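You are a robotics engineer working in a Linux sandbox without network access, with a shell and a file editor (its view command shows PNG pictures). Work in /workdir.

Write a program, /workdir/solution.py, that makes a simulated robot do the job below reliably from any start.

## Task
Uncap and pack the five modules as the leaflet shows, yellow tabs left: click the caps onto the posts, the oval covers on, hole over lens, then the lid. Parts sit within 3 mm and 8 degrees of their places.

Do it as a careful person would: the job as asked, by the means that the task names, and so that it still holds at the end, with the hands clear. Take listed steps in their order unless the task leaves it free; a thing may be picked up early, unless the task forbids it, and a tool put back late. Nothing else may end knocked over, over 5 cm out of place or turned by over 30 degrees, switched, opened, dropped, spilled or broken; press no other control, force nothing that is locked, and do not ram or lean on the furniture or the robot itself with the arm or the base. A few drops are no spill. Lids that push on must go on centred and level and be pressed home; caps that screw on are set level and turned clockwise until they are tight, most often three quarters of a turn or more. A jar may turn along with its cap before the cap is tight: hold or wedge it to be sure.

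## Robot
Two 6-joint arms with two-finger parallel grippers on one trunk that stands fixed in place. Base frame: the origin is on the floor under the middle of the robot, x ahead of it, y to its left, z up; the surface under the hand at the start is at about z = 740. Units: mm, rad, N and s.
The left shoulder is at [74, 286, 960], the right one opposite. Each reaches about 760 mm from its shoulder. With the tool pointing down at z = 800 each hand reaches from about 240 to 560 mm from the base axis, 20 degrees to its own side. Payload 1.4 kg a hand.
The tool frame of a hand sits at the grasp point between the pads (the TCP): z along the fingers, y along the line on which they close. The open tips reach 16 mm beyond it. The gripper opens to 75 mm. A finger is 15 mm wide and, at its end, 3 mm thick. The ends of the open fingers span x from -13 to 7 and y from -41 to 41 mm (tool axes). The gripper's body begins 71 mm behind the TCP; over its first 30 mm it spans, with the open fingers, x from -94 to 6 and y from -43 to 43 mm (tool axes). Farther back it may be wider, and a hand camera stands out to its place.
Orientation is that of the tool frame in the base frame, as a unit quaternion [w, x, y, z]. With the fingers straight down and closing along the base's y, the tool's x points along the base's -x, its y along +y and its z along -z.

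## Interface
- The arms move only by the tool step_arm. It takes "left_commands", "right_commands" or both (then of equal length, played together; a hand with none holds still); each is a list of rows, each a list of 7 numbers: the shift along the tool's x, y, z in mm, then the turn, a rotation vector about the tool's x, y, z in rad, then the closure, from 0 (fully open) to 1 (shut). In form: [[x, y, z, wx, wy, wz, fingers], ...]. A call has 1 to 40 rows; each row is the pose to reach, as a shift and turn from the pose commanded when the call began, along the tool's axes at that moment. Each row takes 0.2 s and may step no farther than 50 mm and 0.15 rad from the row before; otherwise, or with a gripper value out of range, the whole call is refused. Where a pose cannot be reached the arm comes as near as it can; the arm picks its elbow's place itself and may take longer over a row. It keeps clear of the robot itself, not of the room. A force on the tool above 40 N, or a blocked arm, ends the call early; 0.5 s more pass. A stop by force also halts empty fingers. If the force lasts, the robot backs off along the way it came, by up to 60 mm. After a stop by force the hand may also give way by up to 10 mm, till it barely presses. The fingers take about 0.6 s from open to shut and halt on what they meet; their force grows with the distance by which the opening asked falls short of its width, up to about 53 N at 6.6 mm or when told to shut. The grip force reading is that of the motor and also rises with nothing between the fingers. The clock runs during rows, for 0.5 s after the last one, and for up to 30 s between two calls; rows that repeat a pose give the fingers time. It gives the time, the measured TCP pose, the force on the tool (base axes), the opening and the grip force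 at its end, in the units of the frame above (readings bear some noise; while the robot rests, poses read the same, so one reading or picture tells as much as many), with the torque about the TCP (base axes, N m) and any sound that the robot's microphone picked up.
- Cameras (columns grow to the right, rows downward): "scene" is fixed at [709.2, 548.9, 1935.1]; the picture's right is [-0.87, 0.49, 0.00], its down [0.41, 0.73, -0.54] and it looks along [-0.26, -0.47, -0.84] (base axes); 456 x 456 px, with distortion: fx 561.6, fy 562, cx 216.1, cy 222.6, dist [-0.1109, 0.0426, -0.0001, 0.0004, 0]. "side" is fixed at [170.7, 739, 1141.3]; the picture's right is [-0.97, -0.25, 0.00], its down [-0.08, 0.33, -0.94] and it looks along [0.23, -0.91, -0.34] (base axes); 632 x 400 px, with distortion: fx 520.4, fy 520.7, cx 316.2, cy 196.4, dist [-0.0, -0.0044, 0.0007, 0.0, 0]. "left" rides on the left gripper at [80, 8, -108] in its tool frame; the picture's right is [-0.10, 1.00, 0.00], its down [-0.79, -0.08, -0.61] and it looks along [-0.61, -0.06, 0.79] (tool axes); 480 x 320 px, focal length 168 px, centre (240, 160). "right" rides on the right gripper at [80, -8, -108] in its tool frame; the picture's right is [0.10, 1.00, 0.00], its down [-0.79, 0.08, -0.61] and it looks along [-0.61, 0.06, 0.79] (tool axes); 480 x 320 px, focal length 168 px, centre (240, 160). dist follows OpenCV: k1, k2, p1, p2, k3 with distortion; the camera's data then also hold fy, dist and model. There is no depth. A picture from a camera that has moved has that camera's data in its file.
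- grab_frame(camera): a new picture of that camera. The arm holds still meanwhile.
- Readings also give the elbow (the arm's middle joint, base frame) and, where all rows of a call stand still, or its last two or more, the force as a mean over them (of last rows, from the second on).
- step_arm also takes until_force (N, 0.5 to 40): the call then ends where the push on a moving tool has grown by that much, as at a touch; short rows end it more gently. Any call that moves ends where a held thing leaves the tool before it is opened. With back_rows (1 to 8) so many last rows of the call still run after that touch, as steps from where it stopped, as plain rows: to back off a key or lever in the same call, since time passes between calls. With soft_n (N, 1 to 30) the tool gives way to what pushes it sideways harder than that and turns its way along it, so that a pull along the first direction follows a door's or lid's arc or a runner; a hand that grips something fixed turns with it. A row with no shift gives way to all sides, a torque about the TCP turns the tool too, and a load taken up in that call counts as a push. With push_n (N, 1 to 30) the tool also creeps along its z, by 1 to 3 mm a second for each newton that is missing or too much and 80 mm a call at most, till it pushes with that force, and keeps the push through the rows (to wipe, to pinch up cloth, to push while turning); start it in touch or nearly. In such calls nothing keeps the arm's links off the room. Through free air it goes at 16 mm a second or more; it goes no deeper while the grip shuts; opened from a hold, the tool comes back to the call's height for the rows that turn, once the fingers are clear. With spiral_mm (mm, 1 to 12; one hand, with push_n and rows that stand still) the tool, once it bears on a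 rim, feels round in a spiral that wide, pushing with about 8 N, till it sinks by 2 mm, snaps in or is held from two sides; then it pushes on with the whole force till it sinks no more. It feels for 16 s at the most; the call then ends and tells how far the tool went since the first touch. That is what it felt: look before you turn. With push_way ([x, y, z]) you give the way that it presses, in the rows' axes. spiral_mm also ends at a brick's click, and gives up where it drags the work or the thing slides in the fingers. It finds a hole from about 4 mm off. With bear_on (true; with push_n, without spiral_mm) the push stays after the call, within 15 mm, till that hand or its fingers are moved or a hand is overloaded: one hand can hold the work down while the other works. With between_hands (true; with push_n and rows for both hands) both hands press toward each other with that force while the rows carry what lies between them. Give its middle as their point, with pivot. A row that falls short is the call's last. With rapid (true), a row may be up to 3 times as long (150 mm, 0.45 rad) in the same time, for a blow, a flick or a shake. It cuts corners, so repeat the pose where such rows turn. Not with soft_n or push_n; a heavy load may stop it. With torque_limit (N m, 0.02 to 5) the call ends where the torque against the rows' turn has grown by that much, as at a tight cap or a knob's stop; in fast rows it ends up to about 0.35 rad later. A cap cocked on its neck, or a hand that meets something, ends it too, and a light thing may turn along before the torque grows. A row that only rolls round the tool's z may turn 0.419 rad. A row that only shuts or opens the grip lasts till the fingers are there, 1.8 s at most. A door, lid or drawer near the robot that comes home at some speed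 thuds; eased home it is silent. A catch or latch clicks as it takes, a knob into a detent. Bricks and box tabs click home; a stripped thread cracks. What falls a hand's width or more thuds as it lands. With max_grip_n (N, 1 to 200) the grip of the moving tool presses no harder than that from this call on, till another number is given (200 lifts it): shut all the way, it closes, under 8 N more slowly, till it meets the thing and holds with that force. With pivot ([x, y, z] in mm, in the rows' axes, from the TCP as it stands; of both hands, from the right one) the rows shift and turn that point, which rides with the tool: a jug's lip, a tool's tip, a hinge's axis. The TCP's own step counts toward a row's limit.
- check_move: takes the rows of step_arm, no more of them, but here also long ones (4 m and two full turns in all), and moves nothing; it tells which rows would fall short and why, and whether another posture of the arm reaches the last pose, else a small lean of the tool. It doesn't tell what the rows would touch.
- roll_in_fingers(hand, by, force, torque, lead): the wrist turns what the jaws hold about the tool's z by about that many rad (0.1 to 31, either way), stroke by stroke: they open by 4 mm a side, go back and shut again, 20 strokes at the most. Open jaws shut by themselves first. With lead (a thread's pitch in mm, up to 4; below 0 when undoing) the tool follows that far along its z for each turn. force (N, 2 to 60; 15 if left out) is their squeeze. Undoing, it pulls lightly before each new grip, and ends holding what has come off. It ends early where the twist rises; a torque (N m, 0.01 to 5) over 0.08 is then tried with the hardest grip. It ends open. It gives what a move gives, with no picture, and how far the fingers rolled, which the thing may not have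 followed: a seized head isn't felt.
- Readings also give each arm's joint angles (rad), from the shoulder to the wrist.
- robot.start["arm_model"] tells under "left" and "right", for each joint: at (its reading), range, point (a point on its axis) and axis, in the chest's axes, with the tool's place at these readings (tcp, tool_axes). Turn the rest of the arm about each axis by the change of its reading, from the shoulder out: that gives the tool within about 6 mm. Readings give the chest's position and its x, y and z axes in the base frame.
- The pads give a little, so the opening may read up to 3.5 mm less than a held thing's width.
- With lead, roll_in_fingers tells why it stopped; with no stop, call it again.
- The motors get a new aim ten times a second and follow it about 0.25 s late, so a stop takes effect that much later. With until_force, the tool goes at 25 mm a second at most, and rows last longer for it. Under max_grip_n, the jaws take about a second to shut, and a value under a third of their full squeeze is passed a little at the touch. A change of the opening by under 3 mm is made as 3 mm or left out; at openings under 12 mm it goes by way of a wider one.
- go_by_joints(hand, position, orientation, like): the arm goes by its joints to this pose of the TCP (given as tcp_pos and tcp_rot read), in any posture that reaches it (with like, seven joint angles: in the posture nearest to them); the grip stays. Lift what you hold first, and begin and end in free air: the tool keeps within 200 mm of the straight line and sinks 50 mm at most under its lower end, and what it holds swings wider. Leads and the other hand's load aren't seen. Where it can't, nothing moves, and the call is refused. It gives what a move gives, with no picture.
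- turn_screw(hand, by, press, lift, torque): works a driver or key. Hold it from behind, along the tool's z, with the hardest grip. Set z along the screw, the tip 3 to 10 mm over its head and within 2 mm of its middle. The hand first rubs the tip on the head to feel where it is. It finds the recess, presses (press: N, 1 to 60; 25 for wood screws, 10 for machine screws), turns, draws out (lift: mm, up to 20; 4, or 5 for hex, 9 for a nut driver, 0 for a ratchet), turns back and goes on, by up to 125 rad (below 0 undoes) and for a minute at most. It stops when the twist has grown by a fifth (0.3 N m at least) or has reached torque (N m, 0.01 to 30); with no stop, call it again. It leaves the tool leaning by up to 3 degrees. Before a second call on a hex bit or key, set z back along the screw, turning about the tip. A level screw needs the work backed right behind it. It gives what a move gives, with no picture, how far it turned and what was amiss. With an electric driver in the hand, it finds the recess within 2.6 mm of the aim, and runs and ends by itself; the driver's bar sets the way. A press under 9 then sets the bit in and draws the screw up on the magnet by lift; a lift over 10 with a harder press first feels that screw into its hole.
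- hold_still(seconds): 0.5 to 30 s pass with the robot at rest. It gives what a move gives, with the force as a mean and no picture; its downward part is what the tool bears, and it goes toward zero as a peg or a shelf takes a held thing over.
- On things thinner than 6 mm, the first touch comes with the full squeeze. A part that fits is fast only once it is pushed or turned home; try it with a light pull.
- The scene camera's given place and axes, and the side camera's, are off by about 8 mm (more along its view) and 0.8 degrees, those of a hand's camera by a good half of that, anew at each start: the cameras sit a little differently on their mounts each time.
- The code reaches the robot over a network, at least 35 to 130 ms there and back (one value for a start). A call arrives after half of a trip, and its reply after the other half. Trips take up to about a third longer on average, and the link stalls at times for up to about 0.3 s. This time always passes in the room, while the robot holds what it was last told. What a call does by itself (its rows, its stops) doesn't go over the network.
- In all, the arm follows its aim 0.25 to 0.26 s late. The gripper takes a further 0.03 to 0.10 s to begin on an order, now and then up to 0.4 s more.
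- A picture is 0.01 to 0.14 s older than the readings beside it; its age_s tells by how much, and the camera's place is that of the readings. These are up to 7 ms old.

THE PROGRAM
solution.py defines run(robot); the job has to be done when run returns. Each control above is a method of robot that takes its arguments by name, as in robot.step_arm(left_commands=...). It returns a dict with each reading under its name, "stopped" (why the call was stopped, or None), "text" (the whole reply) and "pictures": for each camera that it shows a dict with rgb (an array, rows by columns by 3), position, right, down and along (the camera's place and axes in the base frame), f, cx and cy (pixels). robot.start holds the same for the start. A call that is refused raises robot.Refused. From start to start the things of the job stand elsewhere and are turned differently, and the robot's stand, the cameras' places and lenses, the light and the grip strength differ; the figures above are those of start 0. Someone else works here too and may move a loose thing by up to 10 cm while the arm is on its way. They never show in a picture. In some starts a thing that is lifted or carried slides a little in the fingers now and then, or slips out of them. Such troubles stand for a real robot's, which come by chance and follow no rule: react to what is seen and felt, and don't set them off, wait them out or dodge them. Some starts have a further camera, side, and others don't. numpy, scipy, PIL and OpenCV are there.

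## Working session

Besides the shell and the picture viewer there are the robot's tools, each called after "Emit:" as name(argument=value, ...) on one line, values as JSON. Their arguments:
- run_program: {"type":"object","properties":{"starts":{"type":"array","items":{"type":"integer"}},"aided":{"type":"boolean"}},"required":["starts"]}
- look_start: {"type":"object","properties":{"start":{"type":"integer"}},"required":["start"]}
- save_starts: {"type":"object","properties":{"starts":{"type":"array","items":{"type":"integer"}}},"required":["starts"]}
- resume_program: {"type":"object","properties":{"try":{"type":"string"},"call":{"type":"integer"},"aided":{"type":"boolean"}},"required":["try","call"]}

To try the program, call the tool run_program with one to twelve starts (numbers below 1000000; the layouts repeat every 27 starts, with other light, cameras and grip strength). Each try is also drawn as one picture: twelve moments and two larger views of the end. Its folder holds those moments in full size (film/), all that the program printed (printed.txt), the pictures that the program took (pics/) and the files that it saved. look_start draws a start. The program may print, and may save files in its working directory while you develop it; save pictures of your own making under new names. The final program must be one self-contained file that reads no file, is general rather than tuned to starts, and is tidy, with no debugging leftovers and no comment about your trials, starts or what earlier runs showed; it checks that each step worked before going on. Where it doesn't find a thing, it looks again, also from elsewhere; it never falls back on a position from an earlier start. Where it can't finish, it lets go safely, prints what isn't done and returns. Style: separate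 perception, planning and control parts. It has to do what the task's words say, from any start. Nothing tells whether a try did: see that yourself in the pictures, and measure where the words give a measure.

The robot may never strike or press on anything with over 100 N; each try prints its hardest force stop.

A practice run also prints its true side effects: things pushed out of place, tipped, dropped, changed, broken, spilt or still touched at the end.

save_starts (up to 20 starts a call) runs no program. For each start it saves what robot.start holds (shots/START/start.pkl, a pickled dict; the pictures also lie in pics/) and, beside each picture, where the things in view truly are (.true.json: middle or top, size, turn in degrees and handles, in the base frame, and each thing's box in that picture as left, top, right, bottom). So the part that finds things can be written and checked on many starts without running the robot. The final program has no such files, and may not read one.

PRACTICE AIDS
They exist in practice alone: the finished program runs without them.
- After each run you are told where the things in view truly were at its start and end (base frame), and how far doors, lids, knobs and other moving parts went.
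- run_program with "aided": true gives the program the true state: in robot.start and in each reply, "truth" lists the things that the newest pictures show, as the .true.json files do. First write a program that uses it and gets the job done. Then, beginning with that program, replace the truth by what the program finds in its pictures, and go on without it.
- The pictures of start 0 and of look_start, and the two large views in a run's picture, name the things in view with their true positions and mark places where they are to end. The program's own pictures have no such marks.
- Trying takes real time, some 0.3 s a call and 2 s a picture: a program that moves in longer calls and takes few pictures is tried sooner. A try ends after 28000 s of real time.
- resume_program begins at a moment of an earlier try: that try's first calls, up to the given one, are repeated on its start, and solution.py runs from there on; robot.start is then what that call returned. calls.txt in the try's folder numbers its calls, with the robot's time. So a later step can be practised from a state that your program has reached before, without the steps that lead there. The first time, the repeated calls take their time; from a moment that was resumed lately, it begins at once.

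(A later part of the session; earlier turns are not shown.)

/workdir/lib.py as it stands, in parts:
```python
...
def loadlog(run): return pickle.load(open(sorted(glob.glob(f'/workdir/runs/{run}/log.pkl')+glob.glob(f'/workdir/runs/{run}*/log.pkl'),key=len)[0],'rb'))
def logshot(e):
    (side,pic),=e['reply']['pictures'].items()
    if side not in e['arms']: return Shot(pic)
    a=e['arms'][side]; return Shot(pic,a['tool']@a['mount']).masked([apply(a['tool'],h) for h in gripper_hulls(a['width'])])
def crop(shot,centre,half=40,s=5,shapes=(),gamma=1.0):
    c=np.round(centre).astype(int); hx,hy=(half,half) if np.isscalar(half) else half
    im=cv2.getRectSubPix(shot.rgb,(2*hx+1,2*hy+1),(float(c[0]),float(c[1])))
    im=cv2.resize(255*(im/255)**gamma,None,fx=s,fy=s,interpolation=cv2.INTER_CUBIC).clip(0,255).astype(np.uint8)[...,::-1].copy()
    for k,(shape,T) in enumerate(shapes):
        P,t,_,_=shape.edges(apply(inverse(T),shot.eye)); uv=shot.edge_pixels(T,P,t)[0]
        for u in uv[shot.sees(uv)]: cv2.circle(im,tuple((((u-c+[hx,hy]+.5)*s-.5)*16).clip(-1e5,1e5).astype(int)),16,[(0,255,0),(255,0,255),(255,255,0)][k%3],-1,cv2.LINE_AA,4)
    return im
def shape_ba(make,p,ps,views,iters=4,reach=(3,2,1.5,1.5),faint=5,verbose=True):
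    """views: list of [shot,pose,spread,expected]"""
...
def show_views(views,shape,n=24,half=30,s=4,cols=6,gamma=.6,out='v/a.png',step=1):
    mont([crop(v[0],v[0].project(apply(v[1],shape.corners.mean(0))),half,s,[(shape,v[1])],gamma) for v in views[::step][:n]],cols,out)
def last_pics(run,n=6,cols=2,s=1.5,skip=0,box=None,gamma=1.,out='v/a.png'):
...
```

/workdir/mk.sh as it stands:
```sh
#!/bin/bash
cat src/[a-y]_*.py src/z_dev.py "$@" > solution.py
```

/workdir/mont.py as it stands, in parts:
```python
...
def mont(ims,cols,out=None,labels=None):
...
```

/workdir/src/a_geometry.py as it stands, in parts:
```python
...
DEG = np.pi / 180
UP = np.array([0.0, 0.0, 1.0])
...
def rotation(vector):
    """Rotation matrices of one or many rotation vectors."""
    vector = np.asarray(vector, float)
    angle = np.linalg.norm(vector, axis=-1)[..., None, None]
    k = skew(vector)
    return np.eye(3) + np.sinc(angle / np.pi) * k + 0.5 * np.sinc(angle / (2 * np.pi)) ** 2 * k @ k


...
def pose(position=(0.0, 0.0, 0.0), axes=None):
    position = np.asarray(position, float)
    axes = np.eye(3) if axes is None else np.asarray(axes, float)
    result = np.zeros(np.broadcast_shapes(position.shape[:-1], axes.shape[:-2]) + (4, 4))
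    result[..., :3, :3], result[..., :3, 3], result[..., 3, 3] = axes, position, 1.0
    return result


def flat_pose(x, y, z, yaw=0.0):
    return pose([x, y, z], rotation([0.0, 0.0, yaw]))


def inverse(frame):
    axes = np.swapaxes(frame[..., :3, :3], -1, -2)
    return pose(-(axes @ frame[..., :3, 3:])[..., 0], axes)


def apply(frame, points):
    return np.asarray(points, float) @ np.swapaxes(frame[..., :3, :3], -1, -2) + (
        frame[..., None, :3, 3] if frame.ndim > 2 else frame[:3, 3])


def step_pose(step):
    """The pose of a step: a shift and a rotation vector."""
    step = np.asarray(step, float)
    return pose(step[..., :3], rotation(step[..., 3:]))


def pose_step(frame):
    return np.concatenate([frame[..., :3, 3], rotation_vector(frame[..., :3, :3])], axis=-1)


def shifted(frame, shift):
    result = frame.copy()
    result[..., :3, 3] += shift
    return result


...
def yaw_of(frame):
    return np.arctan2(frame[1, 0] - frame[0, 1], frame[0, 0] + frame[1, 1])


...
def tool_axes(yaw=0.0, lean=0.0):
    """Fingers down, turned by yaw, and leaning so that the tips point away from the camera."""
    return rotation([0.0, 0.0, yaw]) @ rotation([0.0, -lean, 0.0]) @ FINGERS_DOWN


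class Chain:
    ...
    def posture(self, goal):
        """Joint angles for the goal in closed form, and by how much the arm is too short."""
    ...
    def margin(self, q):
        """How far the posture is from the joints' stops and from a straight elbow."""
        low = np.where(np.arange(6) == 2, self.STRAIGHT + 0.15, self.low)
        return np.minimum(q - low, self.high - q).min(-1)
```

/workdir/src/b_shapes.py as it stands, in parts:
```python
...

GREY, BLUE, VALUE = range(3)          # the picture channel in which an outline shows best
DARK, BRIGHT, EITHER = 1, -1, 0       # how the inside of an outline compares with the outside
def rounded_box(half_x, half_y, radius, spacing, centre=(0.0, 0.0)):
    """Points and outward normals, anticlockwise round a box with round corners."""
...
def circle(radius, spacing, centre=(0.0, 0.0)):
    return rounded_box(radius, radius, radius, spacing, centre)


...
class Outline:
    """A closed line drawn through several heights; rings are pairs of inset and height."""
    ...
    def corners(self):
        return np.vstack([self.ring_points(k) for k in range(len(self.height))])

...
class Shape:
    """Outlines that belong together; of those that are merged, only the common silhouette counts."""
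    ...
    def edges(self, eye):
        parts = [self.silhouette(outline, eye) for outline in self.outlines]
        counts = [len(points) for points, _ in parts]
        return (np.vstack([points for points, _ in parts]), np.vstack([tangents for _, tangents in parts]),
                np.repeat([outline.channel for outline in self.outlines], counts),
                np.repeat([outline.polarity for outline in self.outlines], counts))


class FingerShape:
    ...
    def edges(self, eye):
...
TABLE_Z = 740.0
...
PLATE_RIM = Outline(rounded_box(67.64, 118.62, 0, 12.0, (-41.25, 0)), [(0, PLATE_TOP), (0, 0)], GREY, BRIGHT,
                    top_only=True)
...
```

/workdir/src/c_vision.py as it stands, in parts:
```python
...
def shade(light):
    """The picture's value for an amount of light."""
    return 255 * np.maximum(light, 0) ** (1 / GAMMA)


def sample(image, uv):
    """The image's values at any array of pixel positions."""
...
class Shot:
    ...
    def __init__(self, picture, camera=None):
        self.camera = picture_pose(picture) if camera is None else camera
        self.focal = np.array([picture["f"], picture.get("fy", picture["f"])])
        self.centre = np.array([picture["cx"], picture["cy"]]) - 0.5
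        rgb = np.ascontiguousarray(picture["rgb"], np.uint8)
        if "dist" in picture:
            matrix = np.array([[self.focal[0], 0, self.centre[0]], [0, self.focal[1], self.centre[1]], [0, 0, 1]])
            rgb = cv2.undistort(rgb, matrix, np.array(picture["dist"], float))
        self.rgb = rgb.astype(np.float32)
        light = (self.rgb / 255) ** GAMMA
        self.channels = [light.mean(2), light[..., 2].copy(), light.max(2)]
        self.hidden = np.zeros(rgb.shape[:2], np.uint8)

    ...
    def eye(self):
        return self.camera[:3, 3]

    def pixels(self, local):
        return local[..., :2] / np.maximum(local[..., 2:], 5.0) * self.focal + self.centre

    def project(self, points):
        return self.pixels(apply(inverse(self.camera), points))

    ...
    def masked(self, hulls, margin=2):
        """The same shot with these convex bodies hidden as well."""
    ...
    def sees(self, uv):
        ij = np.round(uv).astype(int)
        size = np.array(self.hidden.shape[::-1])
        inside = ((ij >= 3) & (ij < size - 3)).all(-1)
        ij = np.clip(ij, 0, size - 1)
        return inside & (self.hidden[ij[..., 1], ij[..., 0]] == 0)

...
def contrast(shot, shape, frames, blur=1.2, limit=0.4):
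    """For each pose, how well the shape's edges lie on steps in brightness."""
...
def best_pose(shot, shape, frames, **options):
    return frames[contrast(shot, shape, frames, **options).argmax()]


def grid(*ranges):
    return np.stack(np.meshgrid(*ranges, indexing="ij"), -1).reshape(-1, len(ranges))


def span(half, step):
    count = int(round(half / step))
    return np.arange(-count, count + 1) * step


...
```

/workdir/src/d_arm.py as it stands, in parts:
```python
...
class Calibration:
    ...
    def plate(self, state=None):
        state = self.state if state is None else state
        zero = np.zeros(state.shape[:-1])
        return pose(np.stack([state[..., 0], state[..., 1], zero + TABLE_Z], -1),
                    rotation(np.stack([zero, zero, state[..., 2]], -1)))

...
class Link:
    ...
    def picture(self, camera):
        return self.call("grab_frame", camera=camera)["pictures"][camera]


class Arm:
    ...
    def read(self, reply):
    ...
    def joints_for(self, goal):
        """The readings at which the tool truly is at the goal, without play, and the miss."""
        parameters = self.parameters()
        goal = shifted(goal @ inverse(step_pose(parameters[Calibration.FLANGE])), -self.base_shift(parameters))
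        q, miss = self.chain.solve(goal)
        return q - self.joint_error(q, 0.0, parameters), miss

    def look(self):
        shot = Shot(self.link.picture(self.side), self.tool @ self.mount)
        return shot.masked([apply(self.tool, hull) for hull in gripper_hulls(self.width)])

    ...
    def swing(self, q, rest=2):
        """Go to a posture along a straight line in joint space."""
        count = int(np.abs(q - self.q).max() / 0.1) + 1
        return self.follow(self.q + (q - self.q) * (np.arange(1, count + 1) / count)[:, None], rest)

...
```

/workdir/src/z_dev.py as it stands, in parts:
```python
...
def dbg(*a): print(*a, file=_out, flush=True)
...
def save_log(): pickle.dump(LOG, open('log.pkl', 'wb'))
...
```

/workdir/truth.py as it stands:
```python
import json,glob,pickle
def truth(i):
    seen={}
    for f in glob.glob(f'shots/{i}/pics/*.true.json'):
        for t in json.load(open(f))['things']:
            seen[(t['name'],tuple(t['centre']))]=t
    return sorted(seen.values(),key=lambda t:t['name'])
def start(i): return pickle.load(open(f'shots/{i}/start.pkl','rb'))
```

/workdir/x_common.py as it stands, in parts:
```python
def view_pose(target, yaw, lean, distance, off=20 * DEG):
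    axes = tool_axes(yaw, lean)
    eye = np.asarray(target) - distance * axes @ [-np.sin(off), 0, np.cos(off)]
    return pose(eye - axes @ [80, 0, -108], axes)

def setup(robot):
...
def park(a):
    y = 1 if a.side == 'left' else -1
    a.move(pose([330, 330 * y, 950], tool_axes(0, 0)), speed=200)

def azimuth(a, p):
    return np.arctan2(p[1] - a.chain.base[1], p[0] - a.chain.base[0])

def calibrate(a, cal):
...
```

View /workdir/v/a.png

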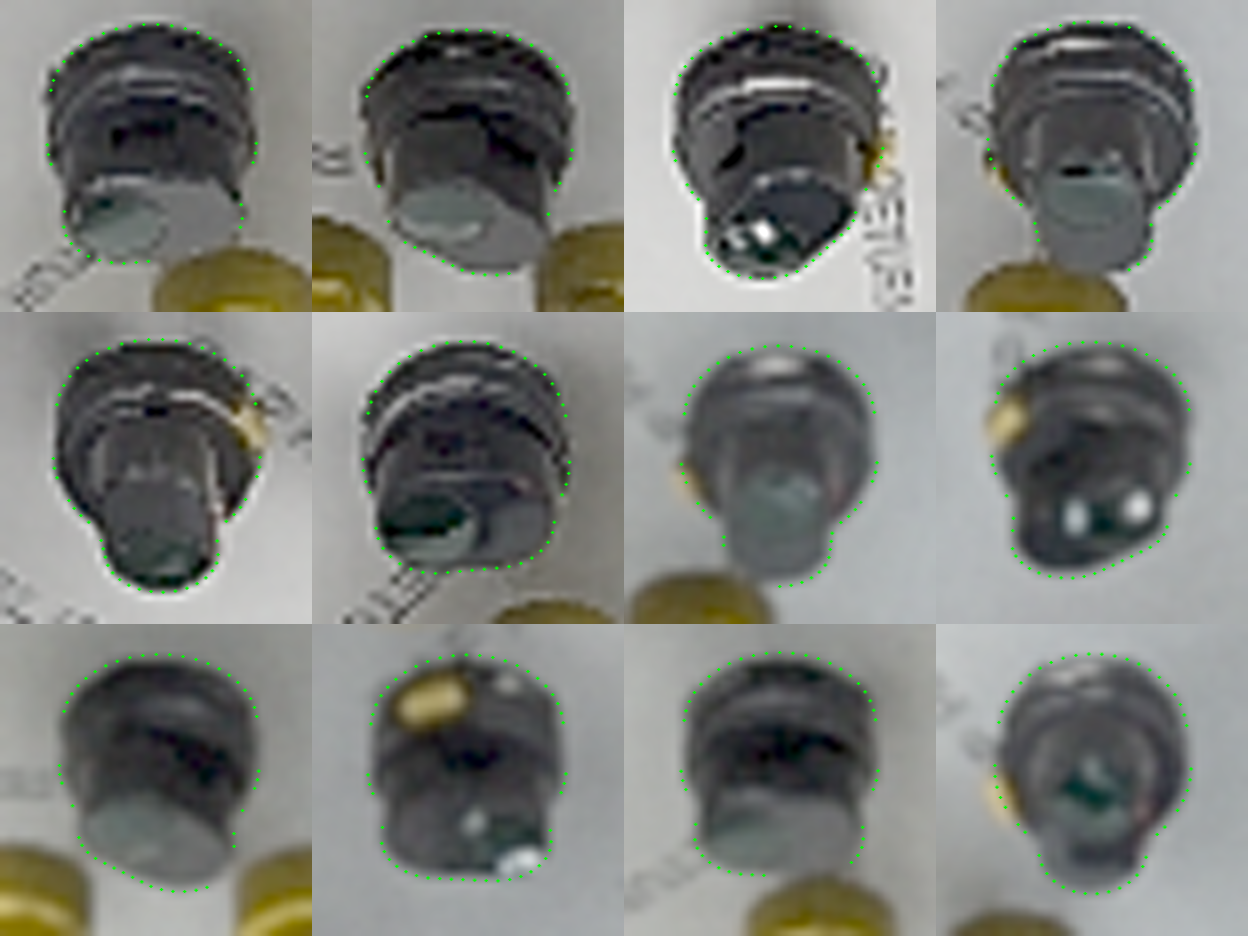

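```bash
cd /workdir && cat > e11.py <<'E'
def plan_view(a, target, dist, xmax, dyaw=0, off=16):
    g = grid(np.arange(-90, 91, 15) * DEG, np.arange(-20, 46, 5) * DEG)
    az = azimuth(a, target)
    G = np.array([view_pose(target, az + y, l, dist, off * DEG) for y, l in g])
    q, short = a.chain.posture(G)
    ok = (short == 0) & (a.chain.margin(q) > 0.12) & (G[:, 0, 3] < xmax) & (G[:, 2, 3] > 810) & (G[:, 0, 3] > 215)
    cost = np.where(ok, abs(g[:, 0] - dyaw * DEG) + 2 * abs(g[:, 1]), 99)
    return G[cost.argmin()] if ok.any() else None
def run(robot):
    link, cal, arms = setup(robot); L, R = arms['left'], arms['right']
    try:
        park(L); calibrate(R, cal); park(R); link.picture('scene'); calibrate(L, cal)
        px = cal.plate()[0, 3]
        for a, T in ((L, [(300, 180), (300, 400), (470, 400), (470, 180)]), (R, [(250, -50), (230, -250), (230, -420), (400, -450), (400, -250), (580, -400), (580, -150)])):
            for t in T:
                g = plan_view(a, np.array([*t, 745.]), 270, px + 20)
                if g is None: dbg('skip', t); continue
                a.swing(a.joints_for(g)[0], 3); a.look(); dbg('view', t, g[:3, 3], a.q / DEG)
            if a is R:
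                for t in robot.start['truth']:
                    if 'cover' in t['name']:
                        for dy in (-40, 40):
                            g = plan_view(a, np.array(t['centre']), 190, 700 if t['centre'][1] < cal.plate()[1, 3] - 300 else px - 10, dy, 20)
                            if g is None: dbg('skip', t['centre']); continue
                            a.swing(a.joints_for(g)[0], 3); a.look()
            a.swing(a.joints_for(pose([230, 480 * a.chain.mirror, 980], tool_axes(0.8 * a.chain.mirror, 0)))[0])
        link.picture('scene')
    finally:
        save_log()
E
./mk.sh x_common.py e11.py
```

```text
(no output)
```

Emit:
run_program(starts=[1,2,7,10,22], aided=true)

```text
start 1: the program ran to its end; ended at 163 s after 78 calls; force stops 0; side effects: none; picture: runs/018_start1/film.png
truly, at the start (base frame, mm): blister strip middle [355.0, -409.0, 746.0], turned -92.0 degrees; sample module middle [396.0, 211.0, 758.0], turned -52.0 degrees; sample module middle [397.0, 106.0, 758.0], turned -147.0 degrees; sample module middle [337.0, 155.0, 758.0], turned 23.0 degrees; sample module middle [274.0, 204.0, 758.0], turned -107.0 degrees; sample module middle [275.0, 97.0, 758.0], turned 73.0 degrees; round transport cap middle [396.0, 211.0, 765.0], turned -52.0 degrees; oval face cover middle [470.0, -269.0, 745.0], turned 114.0 degrees; round transport cap middle [397.0, 106.0, 765.0], turned -147.0 degrees; oval face cover middle [449.0, -337.0, 753.0], turned 119.0 degrees; round transport cap middle [337.0, 155.0, 765.0], turned 23.0 degrees; oval face cover middle [496.0, -380.0, 753.0], turned 165.0 degrees; round transport cap middle [274.0, 204.0, 765.0], turned -107.0 degrees; oval face cover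 middle [430.0, -404.0, 753.0], turned -1.0 degrees; round transport cap middle [275.0, 97.0, 765.0], turned 73.0 degrees; oval face cover middle [692.0, -410.0, 745.0], turned 45.0 degrees
truly, at the end (base frame, mm): blister strip middle [355.0, -409.0, 746.0], turned -92.0 degrees; sample module middle [396.0, 211.0, 758.0], turned -52.0 degrees; sample module middle [397.0, 106.0, 758.0], turned -147.0 degrees; sample module middle [337.0, 155.0, 758.0], turned 23.0 degrees; sample module middle [274.0, 204.0, 758.0], turned -107.0 degrees; sample module middle [275.0, 97.0, 758.0], turned 73.0 degrees; round transport cap middle [396.0, 211.0, 765.0], turned -52.0 degrees; oval face cover middle [470.0, -269.0, 745.0], turned 114.0 degrees; round transport cap middle [397.0, 106.0, 765.0], turned -147.0 degrees; oval face cover middle [466.0, -394.0, 753.0], turned 132.0 degrees; round transport cap middle [337.0, 155.0, 765.0], turned 23.0 degrees; oval face cover middle [496.0, -380.0, 753.0], turned 165.0 degrees; round transport cap middle [274.0, 204.0, 765.0], turned -107.0 degrees; oval face cover middle [430.0, -404.0, 753.0], turned -1.0 degrees; round transport cap middle [275.0, 97.0, 765.0], turned 73.0 degrees; oval face cover middle [692.0, -410.0, 745.0], turned 45.0 degrees

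start 2: the program ran to its end; ended at 154 s after 74 calls; force stops 0; side effects: none; picture: runs/018_start2/film.png
truly, at the start (base frame, mm): blister strip middle [353.0, -274.0, 746.0], turned -90.0 degrees; sample module middle [539.0, 374.0, 758.0], turned -53.0 degrees; sample module middle [538.0, 269.0, 758.0], turned -148.0 degrees; sample module middle [479.0, 319.0, 758.0], turned 22.0 degrees; sample module middle [417.0, 369.0, 758.0], turned -108.0 degrees; sample module middle [416.0, 262.0, 758.0], turned 72.0 degrees; round transport cap middle [539.0, 374.0, 765.0], turned -53.0 degrees; oval face cover middle [509.0, -182.0, 745.0], turned -47.0 degrees; round transport cap middle [538.0, 269.0, 765.0], turned -148.0 degrees; oval face cover middle [494.0, -329.0, 753.0], turned 4.0 degrees; round transport cap middle [479.0, 319.0, 765.0], turned 22.0 degrees; oval face cover middle [546.0, -310.0, 753.0], turned 71.0 degrees; round transport cap middle [417.0, 369.0, 765.0], turned -108.0 degrees; oval face cover middle [454.0, -404.0, 753.0], turned 170.0 degrees; round transport cap middle [416.0, 262.0, 765.0], turned 72.0 degrees; oval face cover middle [352.0, -340.0, 747.0], turned 53.0 degrees
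truly, at the end (base frame, mm): blister strip middle [353.0, -274.0, 746.0], turned -90.0 degrees; sample module middle [539.0, 374.0, 758.0], turned -53.0 degrees; sample module middle [538.0, 269.0, 758.0], turned -148.0 degrees; sample module middle [479.0, 319.0, 758.0], turned 22.0 degrees; sample module middle [417.0, 369.0, 758.0], turned -108.0 degrees; sample module middle [416.0, 262.0, 758.0], turned 72.0 degrees; round transport cap middle [539.0, 374.0, 765.0], turned -53.0 degrees; oval face cover middle [509.0, -182.0, 745.0], turned -47.0 degrees; round transport cap middle [538.0, 269.0, 765.0], turned -148.0 degrees; oval face cover middle [494.0, -329.0, 753.0], turned 4.0 degrees; round transport cap middle [479.0, 319.0, 765.0], turned 22.0 degrees; oval face cover middle [546.0, -310.0, 753.0], turned 71.0 degrees; round transport cap middle [417.0, 369.0, 765.0], turned -108.0 degrees; oval face cover middle [454.0, -404.0, 753.0], turned 170.0 degrees; round transport cap middle [416.0, 262.0, 765.0], turned 72.0 degrees; oval face cover middle [352.0, -340.0, 747.0], turned 53.0 degrees

start 7: the program ran to its end; ended at 152 s after 70 calls; force stops 0; side effects: none; picture: runs/018_start7/film.png
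truly, at the start (base frame, mm): blister strip middle [239.0, -186.0, 746.0], turned -68.0 degrees; sample module middle [361.0, 274.0, 758.0], turned -35.0 degrees; sample module middle [394.0, 175.0, 758.0], turned -130.0 degrees; sample module middle [321.0, 203.0, 758.0], turned 40.0 degrees; sample module middle [247.0, 231.0, 758.0], turned -90.0 degrees; sample module middle [280.0, 129.0, 758.0], turned 90.0 degrees; round transport cap middle [361.0, 274.0, 765.0], turned -35.0 degrees; oval face cover middle [412.0, -300.0, 753.0], turned 29.0 degrees; round transport cap middle [394.0, 175.0, 765.0], turned -130.0 degrees; oval face cover middle [564.0, -189.0, 745.0], turned 15.0 degrees; round transport cap middle [321.0, 203.0, 765.0], turned 40.0 degrees; oval face cover middle [547.0, -270.0, 745.0], turned -172.0 degrees; round transport cap middle [247.0, 231.0, 765.0], turned -90.0 degrees; oval face cover middle [459.0, -431.0, 753.0], turned -18.0 degrees; round transport cap middle [280.0, 129.0, 765.0], turned 90.0 degrees; oval face cover middle [551.0, -520.0, 745.0], turned 99.0 degrees
truly, at the end (base frame, mm): blister strip middle [239.0, -186.0, 746.0], turned -68.0 degrees; sample module middle [361.0, 274.0, 758.0], turned -35.0 degrees; sample module middle [394.0, 175.0, 758.0], turned -130.0 degrees; sample module middle [321.0, 203.0, 758.0], turned 40.0 degrees; sample module middle [247.0, 231.0, 758.0], turned -90.0 degrees; sample module middle [280.0, 129.0, 758.0], turned 90.0 degrees; round transport cap middle [361.0, 274.0, 765.0], turned -35.0 degrees; oval face cover middle [412.0, -300.0, 753.0], turned 29.0 degrees; round transport cap middle [394.0, 175.0, 765.0], turned -130.0 degrees; oval face cover middle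 [564.0, -189.0, 745.0], turned 15.0 degrees; round transport cap middle [321.0, 203.0, 765.0], turned 40.0 degrees; oval face cover middle [547.0, -270.0, 745.0], turned -172.0 degrees; round transport cap middle [247.0, 231.0, 765.0], turned -90.0 degrees; oval face cover middle [459.0, -431.0, 753.0], turned -18.0 degrees; round transport cap middle [280.0, 129.0, 765.0], turned 90.0 degrees; oval face cover middle [551.0, -520.0, 745.0], turned 99.0 degrees

start 10: the program ran to its end; ended at 157 s after 74 calls; force stops 0; side effects: none; picture: runs/018_start10/film.png
truly, at the start (base frame, mm): blister strip middle [334.0, -212.0, 746.0], turned 1.0 degrees; sample module middle [520.0, 300.0, 758.0], turned -62.0 degrees; sample module middle [503.0, 196.0, 758.0], turned -157.0 degrees; sample module middle [452.0, 255.0, 758.0], turned 13.0 degrees; sample module middle [398.0, 314.0, 758.0], turned -117.0 degrees; sample module middle [381.0, 208.0, 758.0], turned 63.0 degrees; round transport cap middle [520.0, 300.0, 765.0], turned -62.0 degrees; oval face cover middle [723.0, -276.0, 745.0], turned 77.0 degrees; round transport cap middle [503.0, 196.0, 765.0], turned -157.0 degrees; oval face cover middle [515.0, -329.0, 753.0], turned -107.0 degrees; round transport cap middle [452.0, 255.0, 765.0], turned 13.0 degrees; oval face cover middle [554.0, -366.0, 753.0], turned 73.0 degrees; round transport cap middle [398.0, 314.0, 765.0], turned -117.0 degrees; oval face cover middle [444.0, -413.0, 745.0], turned -126.0 degrees; round transport cap middle [381.0, 208.0, 765.0], turned 63.0 degrees; oval face cover middle [528.0, -531.0, 745.0], turned -95.0 degrees
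truly, at the end (base frame, mm): blister strip middle [334.0, -212.0, 746.0], turned 1.0 degrees; sample module middle [520.0, 300.0, 758.0], turned -62.0 degrees; sample module middle [503.0, 196.0, 758.0], turned -157.0 degrees; sample module middle [452.0, 255.0, 758.0], turned 13.0 degrees; sample module middle [398.0, 314.0, 758.0], turned -117.0 degrees; sample module middle [381.0, 208.0, 758.0], turned 63.0 degrees; round transport cap middle [520.0, 300.0, 765.0], turned -62.0 degrees; oval face cover middle [723.0, -276.0, 745.0], turned 77.0 degrees; round transport cap middle [503.0, 196.0, 765.0], turned -157.0 degrees; oval face cover middle [515.0, -329.0, 753.0], turned -107.0 degrees; round transport cap middle [452.0, 255.0, 765.0], turned 13.0 degrees; oval face cover middle [554.0, -366.0, 753.0], turned 73.0 degrees; round transport cap middle [398.0, 314.0, 765.0], turned -117.0 degrees; oval face cover middle [444.0, -413.0, 745.0], turned -126.0 degrees; round transport cap middle [381.0, 208.0, 765.0], turned 63.0 degrees; oval face cover middle [528.0, -531.0, 745.0], turned -95.0 degrees

start 22: the program ran to its end; ended at 163 s after 78 calls; force stops 0; side effects: none; picture: runs/018_start22/film.png
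truly, at the start (base frame, mm): blister strip middle [319.0, -33.0, 746.0], turned 85.0 degrees; sample module middle [482.0, 339.0, 758.0], turned -67.0 degrees; sample module middle [457.0, 237.0, 758.0], turned -162.0 degrees; sample module middle [411.0, 300.0, 758.0], turned 8.0 degrees; sample module middle [362.0, 363.0, 758.0], turned -122.0 degrees; sample module middle [337.0, 259.0, 758.0], turned 58.0 degrees; round transport cap middle [482.0, 339.0, 765.0], turned -67.0 degrees; oval face cover middle [564.0, -163.0, 745.0], turned -27.0 degrees; round transport cap middle [457.0, 237.0, 765.0], turned -162.0 degrees; oval face cover middle [478.0, -244.0, 753.0], turned -82.0 degrees; round transport cap middle [411.0, 300.0, 765.0], turned 8.0 degrees; oval face cover middle [547.0, -286.0, 753.0], turned 116.0 degrees; round transport cap middle [362.0, 363.0, 765.0], turned -122.0 degrees; oval face cover middle [482.0, -317.0, 753.0], turned -27.0 degrees; round transport cap middle [337.0, 259.0, 765.0], turned 58.0 degrees; oval face cover middle [502.0, -400.0, 753.0], turned -149.0 degrees
truly, at the end (base frame, mm): blister strip middle [319.0, -33.0, 746.0], turned 85.0 degrees; sample module middle [482.0, 339.0, 758.0], turned -67.0 degrees; sample module middle [457.0, 237.0, 758.0], turned -162.0 degrees; sample module middle [411.0, 300.0, 758.0], turned 8.0 degrees; sample module middle [362.0, 363.0, 758.0], turned -122.0 degrees; sample module middle [337.0, 259.0, 758.0], turned 58.0 degrees; round transport cap middle [482.0, 339.0, 765.0], turned -67.0 degrees; oval face cover middle [564.0, -163.0, 745.0], turned -27.0 degrees; round transport cap middle [457.0, 237.0, 765.0], turned -162.0 degrees; oval face cover middle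 [478.0, -244.0, 753.0], turned -82.0 degrees; round transport cap middle [411.0, 300.0, 765.0], turned 8.0 degrees; oval face cover middle [547.0, -286.0, 753.0], turned 116.0 degrees; round transport cap middle [362.0, 363.0, 765.0], turned -122.0 degrees; oval face cover middle [482.0, -317.0, 753.0], turned -27.0 degrees; round transport cap middle [337.0, 259.0, 765.0], turned 58.0 degrees; oval face cover middle [502.0, -400.0, 753.0], turned -149.0 degrees
```

```bash
cd /workdir && for i in 1 2 7 10 22; do grep -E "skip|#" runs/018_start$i/dev.txt | cut -c1-160; grep share runs/018_start$i/dev.txt | awk '{printf "%s/%s ",$7,$10}'; echo; done; grep view runs/018_start1/dev.txt; python3 - <<'E'
from lib import *
P=[e for e in loadlog('018_start1') if e['name']=='grab_frame']; print(len(P))
last_pics('018_start1',9,3,1.1,len(P)-21-9,None,.9)
E
```

```text
skip [692.0, -410.0, 745.0]
skip [692.0, -410.0, 745.0]
0.92/1.3 0.93/1.1 0.94/3.5 0.89/3.4 0.95/5.0 0.98/3.1 0.99/1.9 0.97/4.9 0.96/1.4 0.95/3.9 0.94/2.5 0.89/2.3 0.92/3.8 0.98/3.5 0.97/2.5 0.94/2.3 
skip [509.0, -182.0, 745.0]
skip [509.0, -182.0, 745.0]
skip [546.0, -310.0, 753.0]
skip [546.0, -310.0, 753.0]
0.98/0.9 0.94/1.9 0.97/2.3 0.94/4.0 0.97/3.3 0.98/3.3 0.99/1.3 0.96/3.3 0.97/1.0 0.94/2.1 0.93/2.8 0.87/2.1 0.97/4.3 0.98/2.0 0.96/2.4 0.95/5.2 
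skip (580, -400)
skip (580, -150)
skip [564.0, -189.0, 745.0]
skip [564.0, -189.0, 745.0]
skip [547.0, -270.0, 745.0]
skip [547.0, -270.0, 745.0]
0.95/0.9 0.93/2.2 0.95/1.9 0.91/4.1 0.96/1.8 0.99/3.0 0.98/3.0 0.98/3.6 0.90/1.2 0.95/3.3 0.91/6.9 0.89/4.4 0.97/11.3 0.98/3.5 0.95/6.6 0.94/2.6 
skip [723.0, -276.0, 745.0]
skip [723.0, -276.0, 745.0]
skip [554.0, -366.0, 753.0]
skip [554.0, -366.0, 753.0]
0.99/1.0 0.97/1.6 0.95/3.5 0.92/3.6 0.98/3.2 0.99/3.1 0.98/3.5 0.97/2.0 0.92/2.2 0.94/6.0 0.89/3.4 0.89/3.8 0.88/5.8 0.94/4.3 0.94/3.8 0.93/4.3 
skip [564.0, -163.0, 745.0]
skip [564.0, -163.0, 745.0]
0.98/1.6 0.99/3.5 0.96/2.2 0.94/3.8 0.99/3.6 1.00/3.4 0.99/3.4 0.96/4.6 0.94/1.9 0.94/1.7 0.91/2.6 0.90/2.4 0.96/8.3 0.99/5.2 0.95/3.2 0.96/3.0 
view (300, 180) [304.99 177.5  896.54] [ 26.21  13.93 107.22  60.92  90.28  -1.49]
view (300, 400) [305.15 402.15 896.54] [-21.53  12.1  109.93  59.1   90.04   0.57]
view (470, 400) [475.42 401.32 896.54] [-12.61  53.24  46.12  83.42  89.78  -0.11]
view (470, 180) [475.35 178.43 896.54] [17.18 53.9  44.71 84.04 89.79 -1.2 ]
view (250, -50) [253.37 -45.56 896.54] [56.24 21.19 97.99 57.54 90.97  2.58]
view (230, -250) [ 235.35 -248.43  896.54] [ 19.06 -11.03 132.    54.74  91.69   2.17]
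view (230, -420) [ 234.56 -423.22  896.54] [-36.3   -2.51 126.26  53.59  91.19  -1.31]
view (400, -450) [ 405.1  -452.25  896.54] [-23.    31.5   82.2   62.9   90.99   0.17]
view (400, -250) [ 405.52 -249.19  896.54] [10.46 24.61 92.22 59.42 91.08  1.32]
view (580, -400) [ 488.54 -382.41  864.67] [-10.56  13.91 121.57   0.39  91.6    0.12]
view (580, -150) [ 490.51 -175.82  864.67] [ 17.99  17.34 117.82   1.21  92.19   1.37]
37
```

View /workdir/v/a.png

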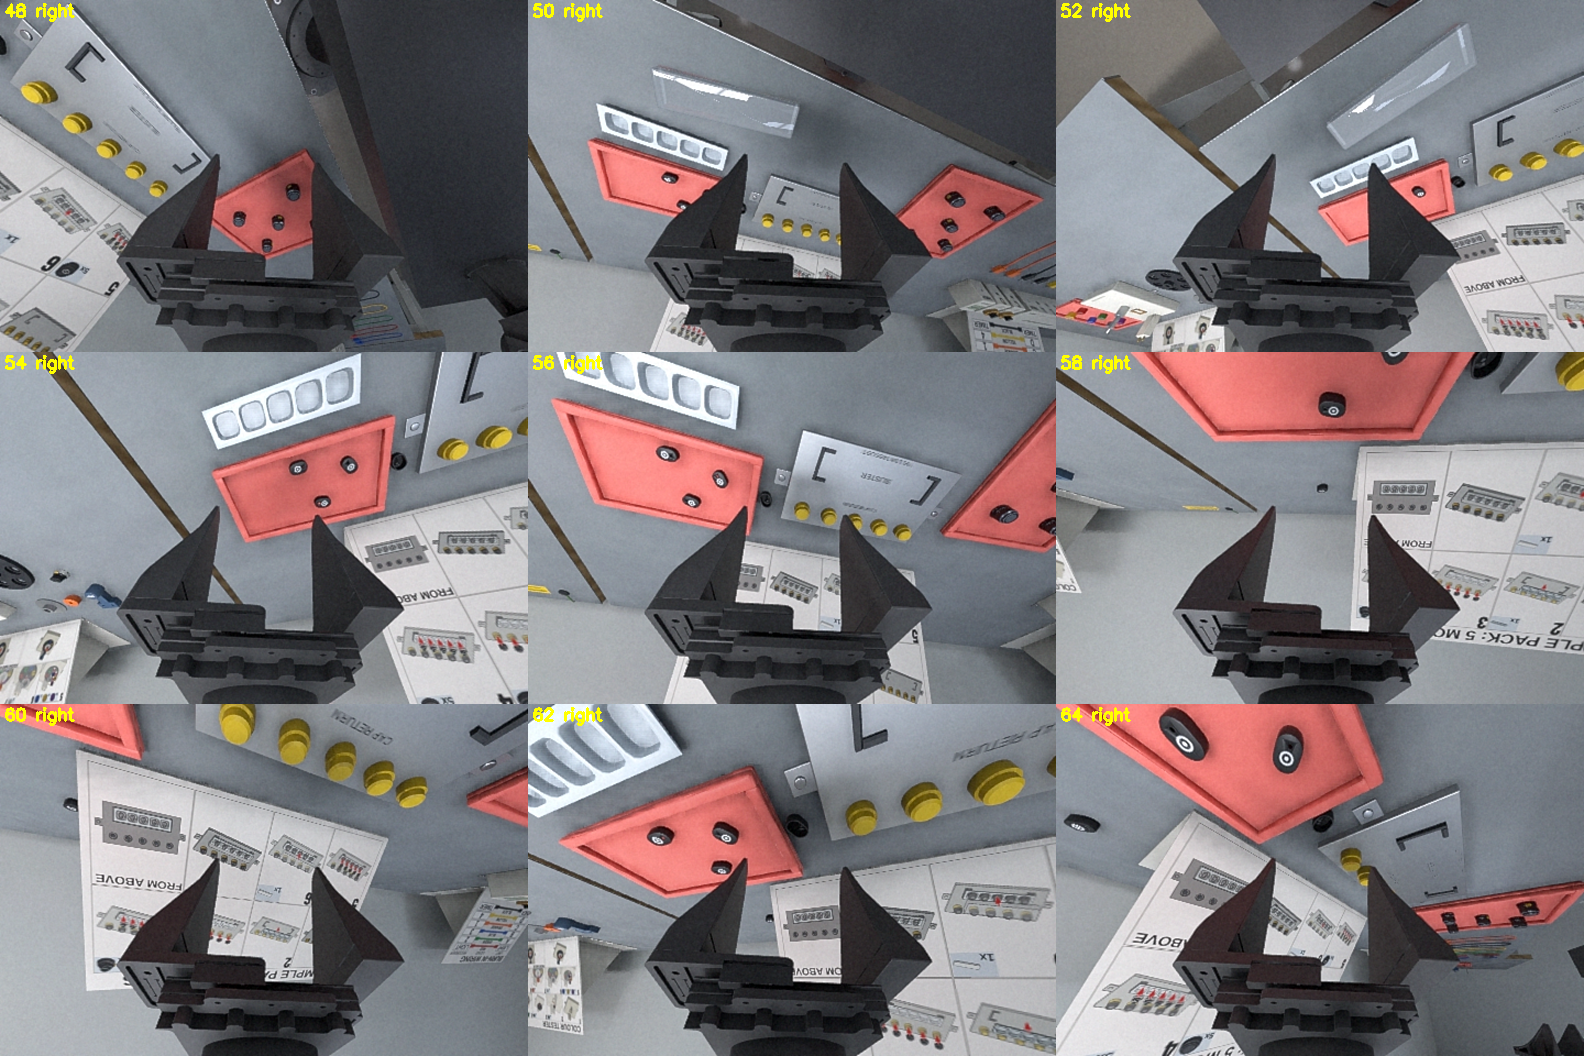

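```bash
cd /workdir && python3 - <<'E'
s=open('src/b_shapes.py').read()
s=s.replace("GREY, BLUE, VALUE = range(3)          #","GREY, BLUE, VALUE, RED = range(4)     #")
open('src/b_shapes.py','w').write(s)
s=open('src/c_vision.py').read()
s=s.replace("light[..., 2].copy(), light.max(2)]","light[..., 2].copy(), light.max(2), light[..., 0] - light[..., 1]]")
open('src/c_vision.py','w').write(s)
E
cat >> lib.py <<'E'
def hand_shots(run,skip=16):
    return [(e,logshot(e)) for e in [e for e in loadlog(run) if e['name']=='grab_frame' and e['args']['camera'] in('left','right')][skip:]]
def tpose(t): return flat_pose(*t['centre'][:2],t['foot_top_z'][0],t['yaw']*DEG)
def vis(sh,shape,T):
    P=shape.edges(apply(inverse(T),sh.eye))[0]; W=apply(T,P); return (sh.sees(sh.project(W))&(apply(inverse(sh.camera),W)[:,2]>30)).mean()
E
cat > m5.py <<'E'
from lib import *
def mb(p): return Shape(Outline(rounded_box(p[0],p[1],0,6),[(0,12)],GREY,BRIGHT),*[Outline(rounded_box(p[2],p[3],p[4],4,(k*p[5],0)),[(0,12)],GREY,DARK) for k in range(-2,3)])
def mc(p): return Shape(Outline(rounded_box(p[0],p[1],p[0]-.001,1.6),[(p[2],10+p[7]),(0,p[3]),(0,0)],VALUE,DARK,walls=True),Outline(circle(p[4],1.6,(p[6],p[5])),[(0,10+p[7])],GREY,BRIGHT))
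pb=[89.5,22,14.5,14.5,8,33]; pc=[9,12,1,8,5,-2,0,0]
VB=[];VC=[]
for i in(2,7,22,10):
    for e,sh in hand_shots('018_start%d'%i):
        for t in e['reply']['truth']:
            T=tpose(t); d=np.linalg.norm(sh.eye-T[:3,3])
            if 'blister' in t['name'] and d<330 and i!=10 and vis(sh,mb(pb),T)>.8:
                VB.append([sh,best_pose(sh,mb(pb),T@pose(grid(span(10,1),span(10,1),[0]))),[5,5,1.5,.004,.004,.03],T])
            if 'cover' in t['name'] and d<215 and t['centre'][2]!=747 and vis(sh,mc(pc),T)>.99:
                VC.append([sh,best_pose(sh,mc(pc),T@pose(grid(span(10,1),span(10,1),[0]))),[5,5,1,.004,.004,.05],T])
print(len(VB),len(VC))
pb=shape_ba(mb,pb,[1,1,1,1,2,1],VB,6); pc=shape_ba(mc,pc,[1,1,1,2,2,2,1,1],VC,6)
print(np.array([pose_step(inverse(v[3])@v[1]) for v in VC]).std(0)/[1,1,1,DEG,DEG,DEG],np.array([pose_step(inverse(v[3])@v[1]) for v in VC]).mean(0),np.array([pose_step(inverse(v[3])@v[1]) for v in VB]).mean(0))
show_views(VC,mc(pc),18,17,6,6,.6,'v/b.png',2); show_views(VB,mb(pb),4,(104,60),3,2,1,'v/c.png',3)
cv2.imwrite('v/a.png',np.vstack([cv2.imread('v/b.png')[:,:1254],cv2.imread('v/c.png')[:,:1254]]))
E
python3 m5.py
```

```text
5 41
0 [89.14 21.91 14.78 14.74  8.28 33.53] mad 0.26 share 0.93
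5 [89.04 21.88 14.78 14.75  8.23 33.56] mad 0.10 share 1.00
  sd [0.25 0.07 0.06 0.06 0.17 0.09]
0 [ 8.61 12.49  0.95  8.49  4.48 -1.52  0.01  0.22] mad 0.49 share 0.81
5 [ 8.55 12.55  0.98  8.76  4.41 -1.45  0.01  0.34] mad 0.12 share 0.99
  sd [0.02 0.03 0.05 0.1  0.02 0.03 0.03 0.06]
[2.34 2.18 0.67 0.03 0.02 0.67] [ 0.54 -0.82 -0.12 -0.    0.    0.  ] [ 1.32  0.3  -0.09  0.   -0.    0.01]
```

View /workdir/v/a.png

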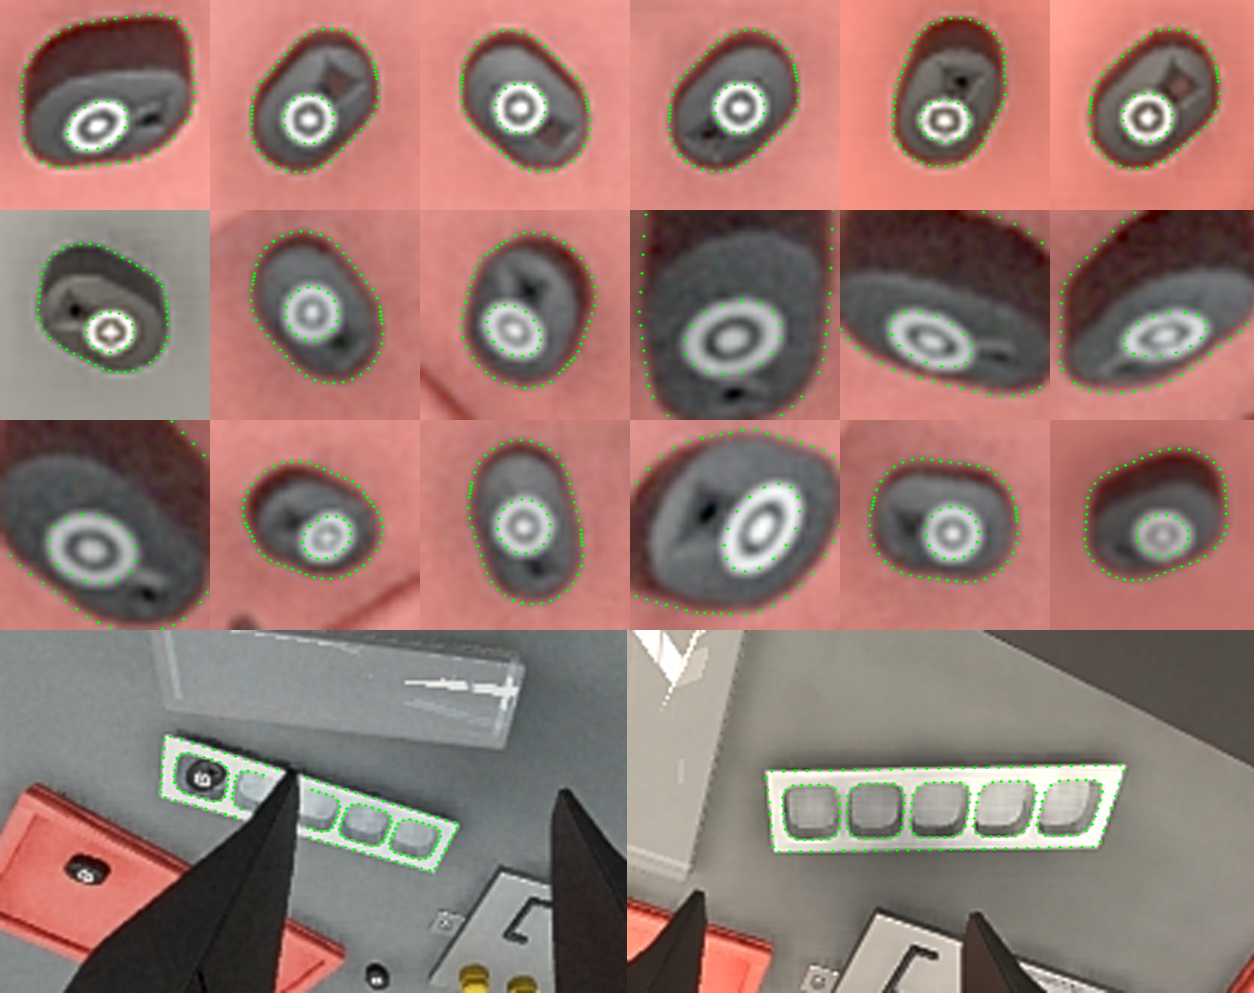

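```bash
cd /workdir && cat > m6.py <<'E'
from lib import *
CELL=2.0
def ground(shot,height,area):
    xs,ys=np.arange(area[0],area[1],CELL),np.arange(area[2],area[3],CELL)
    P=np.column_stack([grid(xs,ys),np.full(len(xs)*len(ys),height)]).reshape(len(xs),len(ys),3)
    local=apply(inverse(shot.camera),P); uv=shot.pixels(local)
    steep=(shot.eye[2]-height)/np.linalg.norm(local,axis=-1)
    return uv,shot.sees(uv)&(local[...,2]>30)&(steep>0.4)
def search_map(shots,outline,height,area,yaws,soft):
    total,count=0,0
    for shot in shots:
        uv,seen=ground(shot,height,area)
        im=cv2.GaussianBlur(sample(np.log(shade(shot.channels[outline.channel])+15),uv),(0,0),1.2)
        seen=cv2.erode(seen.astype(np.uint8),np.ones((5,5)))
        g=np.stack(np.gradient(im),-1); g=g/(np.linalg.norm(g,axis=-1,keepdims=True)+soft)
        total=total+g*seen[...,None]; count=count+seen
    field=(total/(count[...,None]+.5)).astype(np.float32)*outline.polarity
    n=int(np.linalg.norm(outline.xy,axis=1).max()/CELL)+2; best=[]
    for yaw in yaws:
        R=rotation(yaw*UP)[:2,:2]; k=np.zeros((2*n+1,2*n+1,2),np.float32); ij=np.round(outline.xy@R.T/CELL).astype(int)+n
        np.add.at(k,tuple(ij.T),outline.normal@R.T/len(ij))
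        s=sum(cv2.filter2D(field[...,c],-1,k[...,c],borderType=cv2.BORDER_CONSTANT) for c in(0,1))
        i,j=np.unravel_index(s.argmax(),s.shape); best.append((s[i,j],area[0]+i*CELL,area[2]+j*CELL,yaw))
    s,x,y,yaw=max(best); return flat_pose(x,y,TABLE_Z,yaw),s,field
def box(T,h): return apply(T,np.array(list(itertools.product((-h[0],h[0]),(-h[1],h[1]),(0,h[2])))))
if __name__=='__main__':
    import time; ims=[]; out={}
    for i in(1,2,7,10,22):
        S=hand_shots('018_start%d'%i); e=S[-1][0]; B=[tpose(t) for t in truth(i) if 'blister' in t['name']][0]
        shots=[sh.masked([box(B,(92,25,12)),apply(e['plate'],PLATE_RIM.corners())]) for e,sh in S[4:11]]; t0=time.time()
        T,s,f=search_map(shots,Outline(rounded_box(92,24,0,2),[(0,0)],BLUE,BRIGHT),758,(90,500,-560,120),np.arange(0,180,2)*DEG,.01)
        print(i,T[:2,3],yaw_of(T)/DEG,s,time.time()-t0); out[i]=T
        im=np.clip(np.dstack([f[...,0],f[...,1],f[...,0]*0])*127+128,0,255).astype(np.uint8); im=cv2.resize(im,None,fx=1.5,fy=1.5)
        c=(box(T,(92,24,0))[[0,2,6,4],:2]-[90,-560])/CELL*1.5
        for p in c: cv2.circle(im,(int(p[1]),int(p[0])),2,(0,0,255),-1)
        ims.append(im[::-1,::-1].copy())
    mont(ims,3,'v/a.png'); pickle.dump(out,open('lid0.pkl','wb'))
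E
python3 m6.py
```

```text
1 [ 262. -330.] 98.0 0.5581515 1.3387889862060547
2 [ 268. -282.] 104.00000000000001 0.5981888 1.3220787048339844
7 [ 256. -328.] 0.0 0.5578417 1.3465957641601562
10 [ 352. -348.] 112.00000000000003 0.6637256 1.3714358806610107
22 [ 334. -266.] 8.0 0.69946 1.3584332466125488
```

View /workdir/v/a.png

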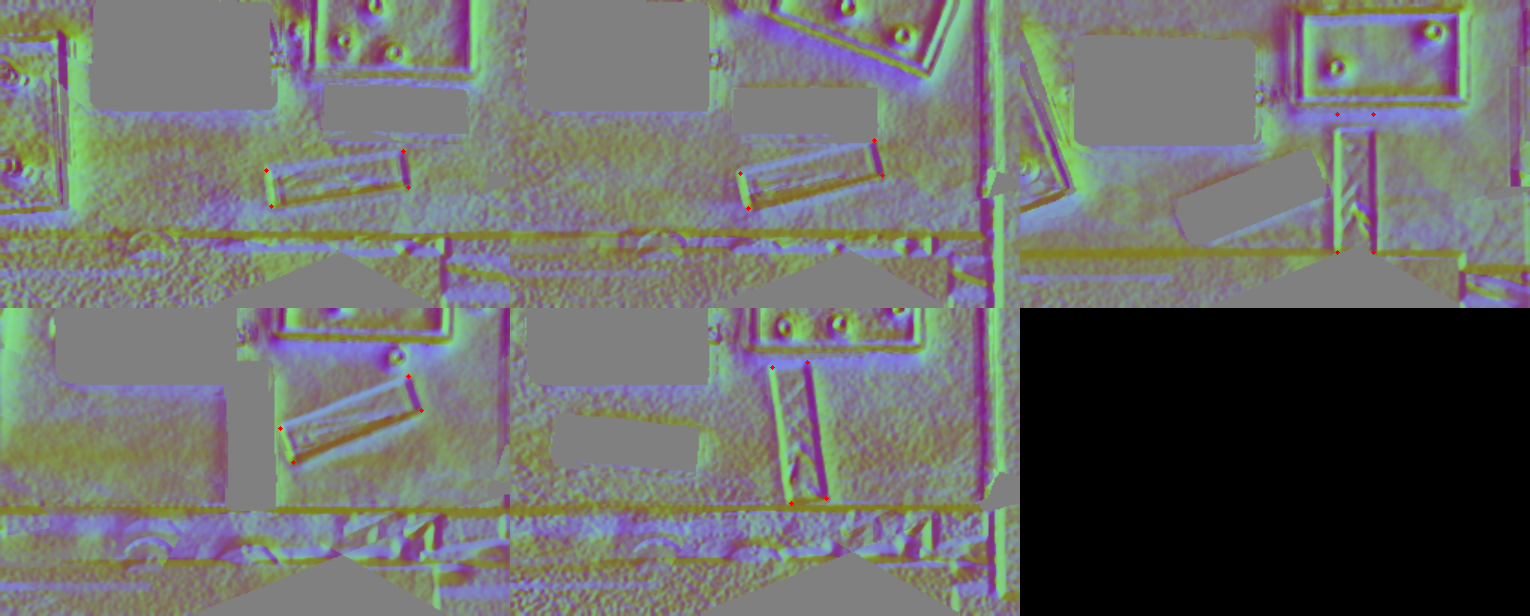

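```bash
cd /workdir && cat > m7.py <<'E'
from lib import *
L0=pickle.load(open('lid0.pkl','rb')); L0[7]=shifted(L0[7],[-18,0,0])
def ml(p): return Shape(Outline(rounded_box(p[0],p[1],0,5),[(0,p[2])],GREY,BRIGHT))
p=[92,24,18]
# common pose per start: scan the height for the best agreement of the views
for i in(1,2,10,22):
    S=[sh for e,sh in hand_shots('018_start%d'%i) if vis(sh,ml(p),L0[i])>.6 and np.linalg.norm(sh.eye-L0[i][:3,3])<400]
    r=[]
    for h in range(10,32,2):
        G=L0[i]@step_pose(grid(span(5,1),span(4,1),[0],[0],[0],span(.02,.01)))
        c=sum(contrast(sh,ml([92,24,h]),G,blur=.8,limit=.1) for sh in S); r.append(c.max()/len(S))
    print(i,len(S),np.array(r)*100)
V=[]
for i in(1,2,10,22,7):
    for e,sh in hand_shots('018_start%d'%i):
        if vis(sh,ml(p),L0[i])>.7 and np.linalg.norm(sh.eye-L0[i][:3,3])<330: V.append([sh,best_pose(sh,ml(p),L0[i]@pose(grid(span(5,1),span(4,1),[0])),blur=.8,limit=.1),[3,3,1,.004,.004,.02],L0[i]])
p=shape_ba(ml,p,[2,2,.01],V,6,faint=2.5); print(len(V))
ims=[]
for v in V[::max(1,len(V)//6)][:6]:
    c=v[0].project(apply(v[1],[0,0,18])); sh=v[0]; m=np.median(cv2.getRectSubPix(sh.rgb,(100,60),tuple(map(float,c)))); s2=sh.masked([],0); s2.rgb=np.clip((sh.rgb-m)*3+128,0,255)
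    ims.append(crop(s2,c,(85,55),4,[(ml(p),v[1]),(ml([p[0],p[1],0]),v[1])]))
mont(ims,2,'v/a.png')
E
python3 m7.py
```

```text
1 2 [6.47 6.43 5.93 5.25 4.9  4.45 4.31 4.1  3.88 3.8  3.55]
2 3 [6.04 6.84 7.85 8.19 7.97 6.46 5.66 5.07 4.21 3.84 3.35]
10 5 [4.93 5.15 5.72 6.69 7.04 7.38 7.04 6.07 5.79 5.38 4.35]
22 2 [8.83 9.33 9.55 9.47 9.01 8.23 7.25 6.62 5.81 5.03 4.26]
0 [90.72 23.5  18.  ] mad 0.23 share 0.93
5 [90.65 23.45 18.  ] mad 0.15 share 0.95
  sd [0.13 0.04 0.01]
12
```

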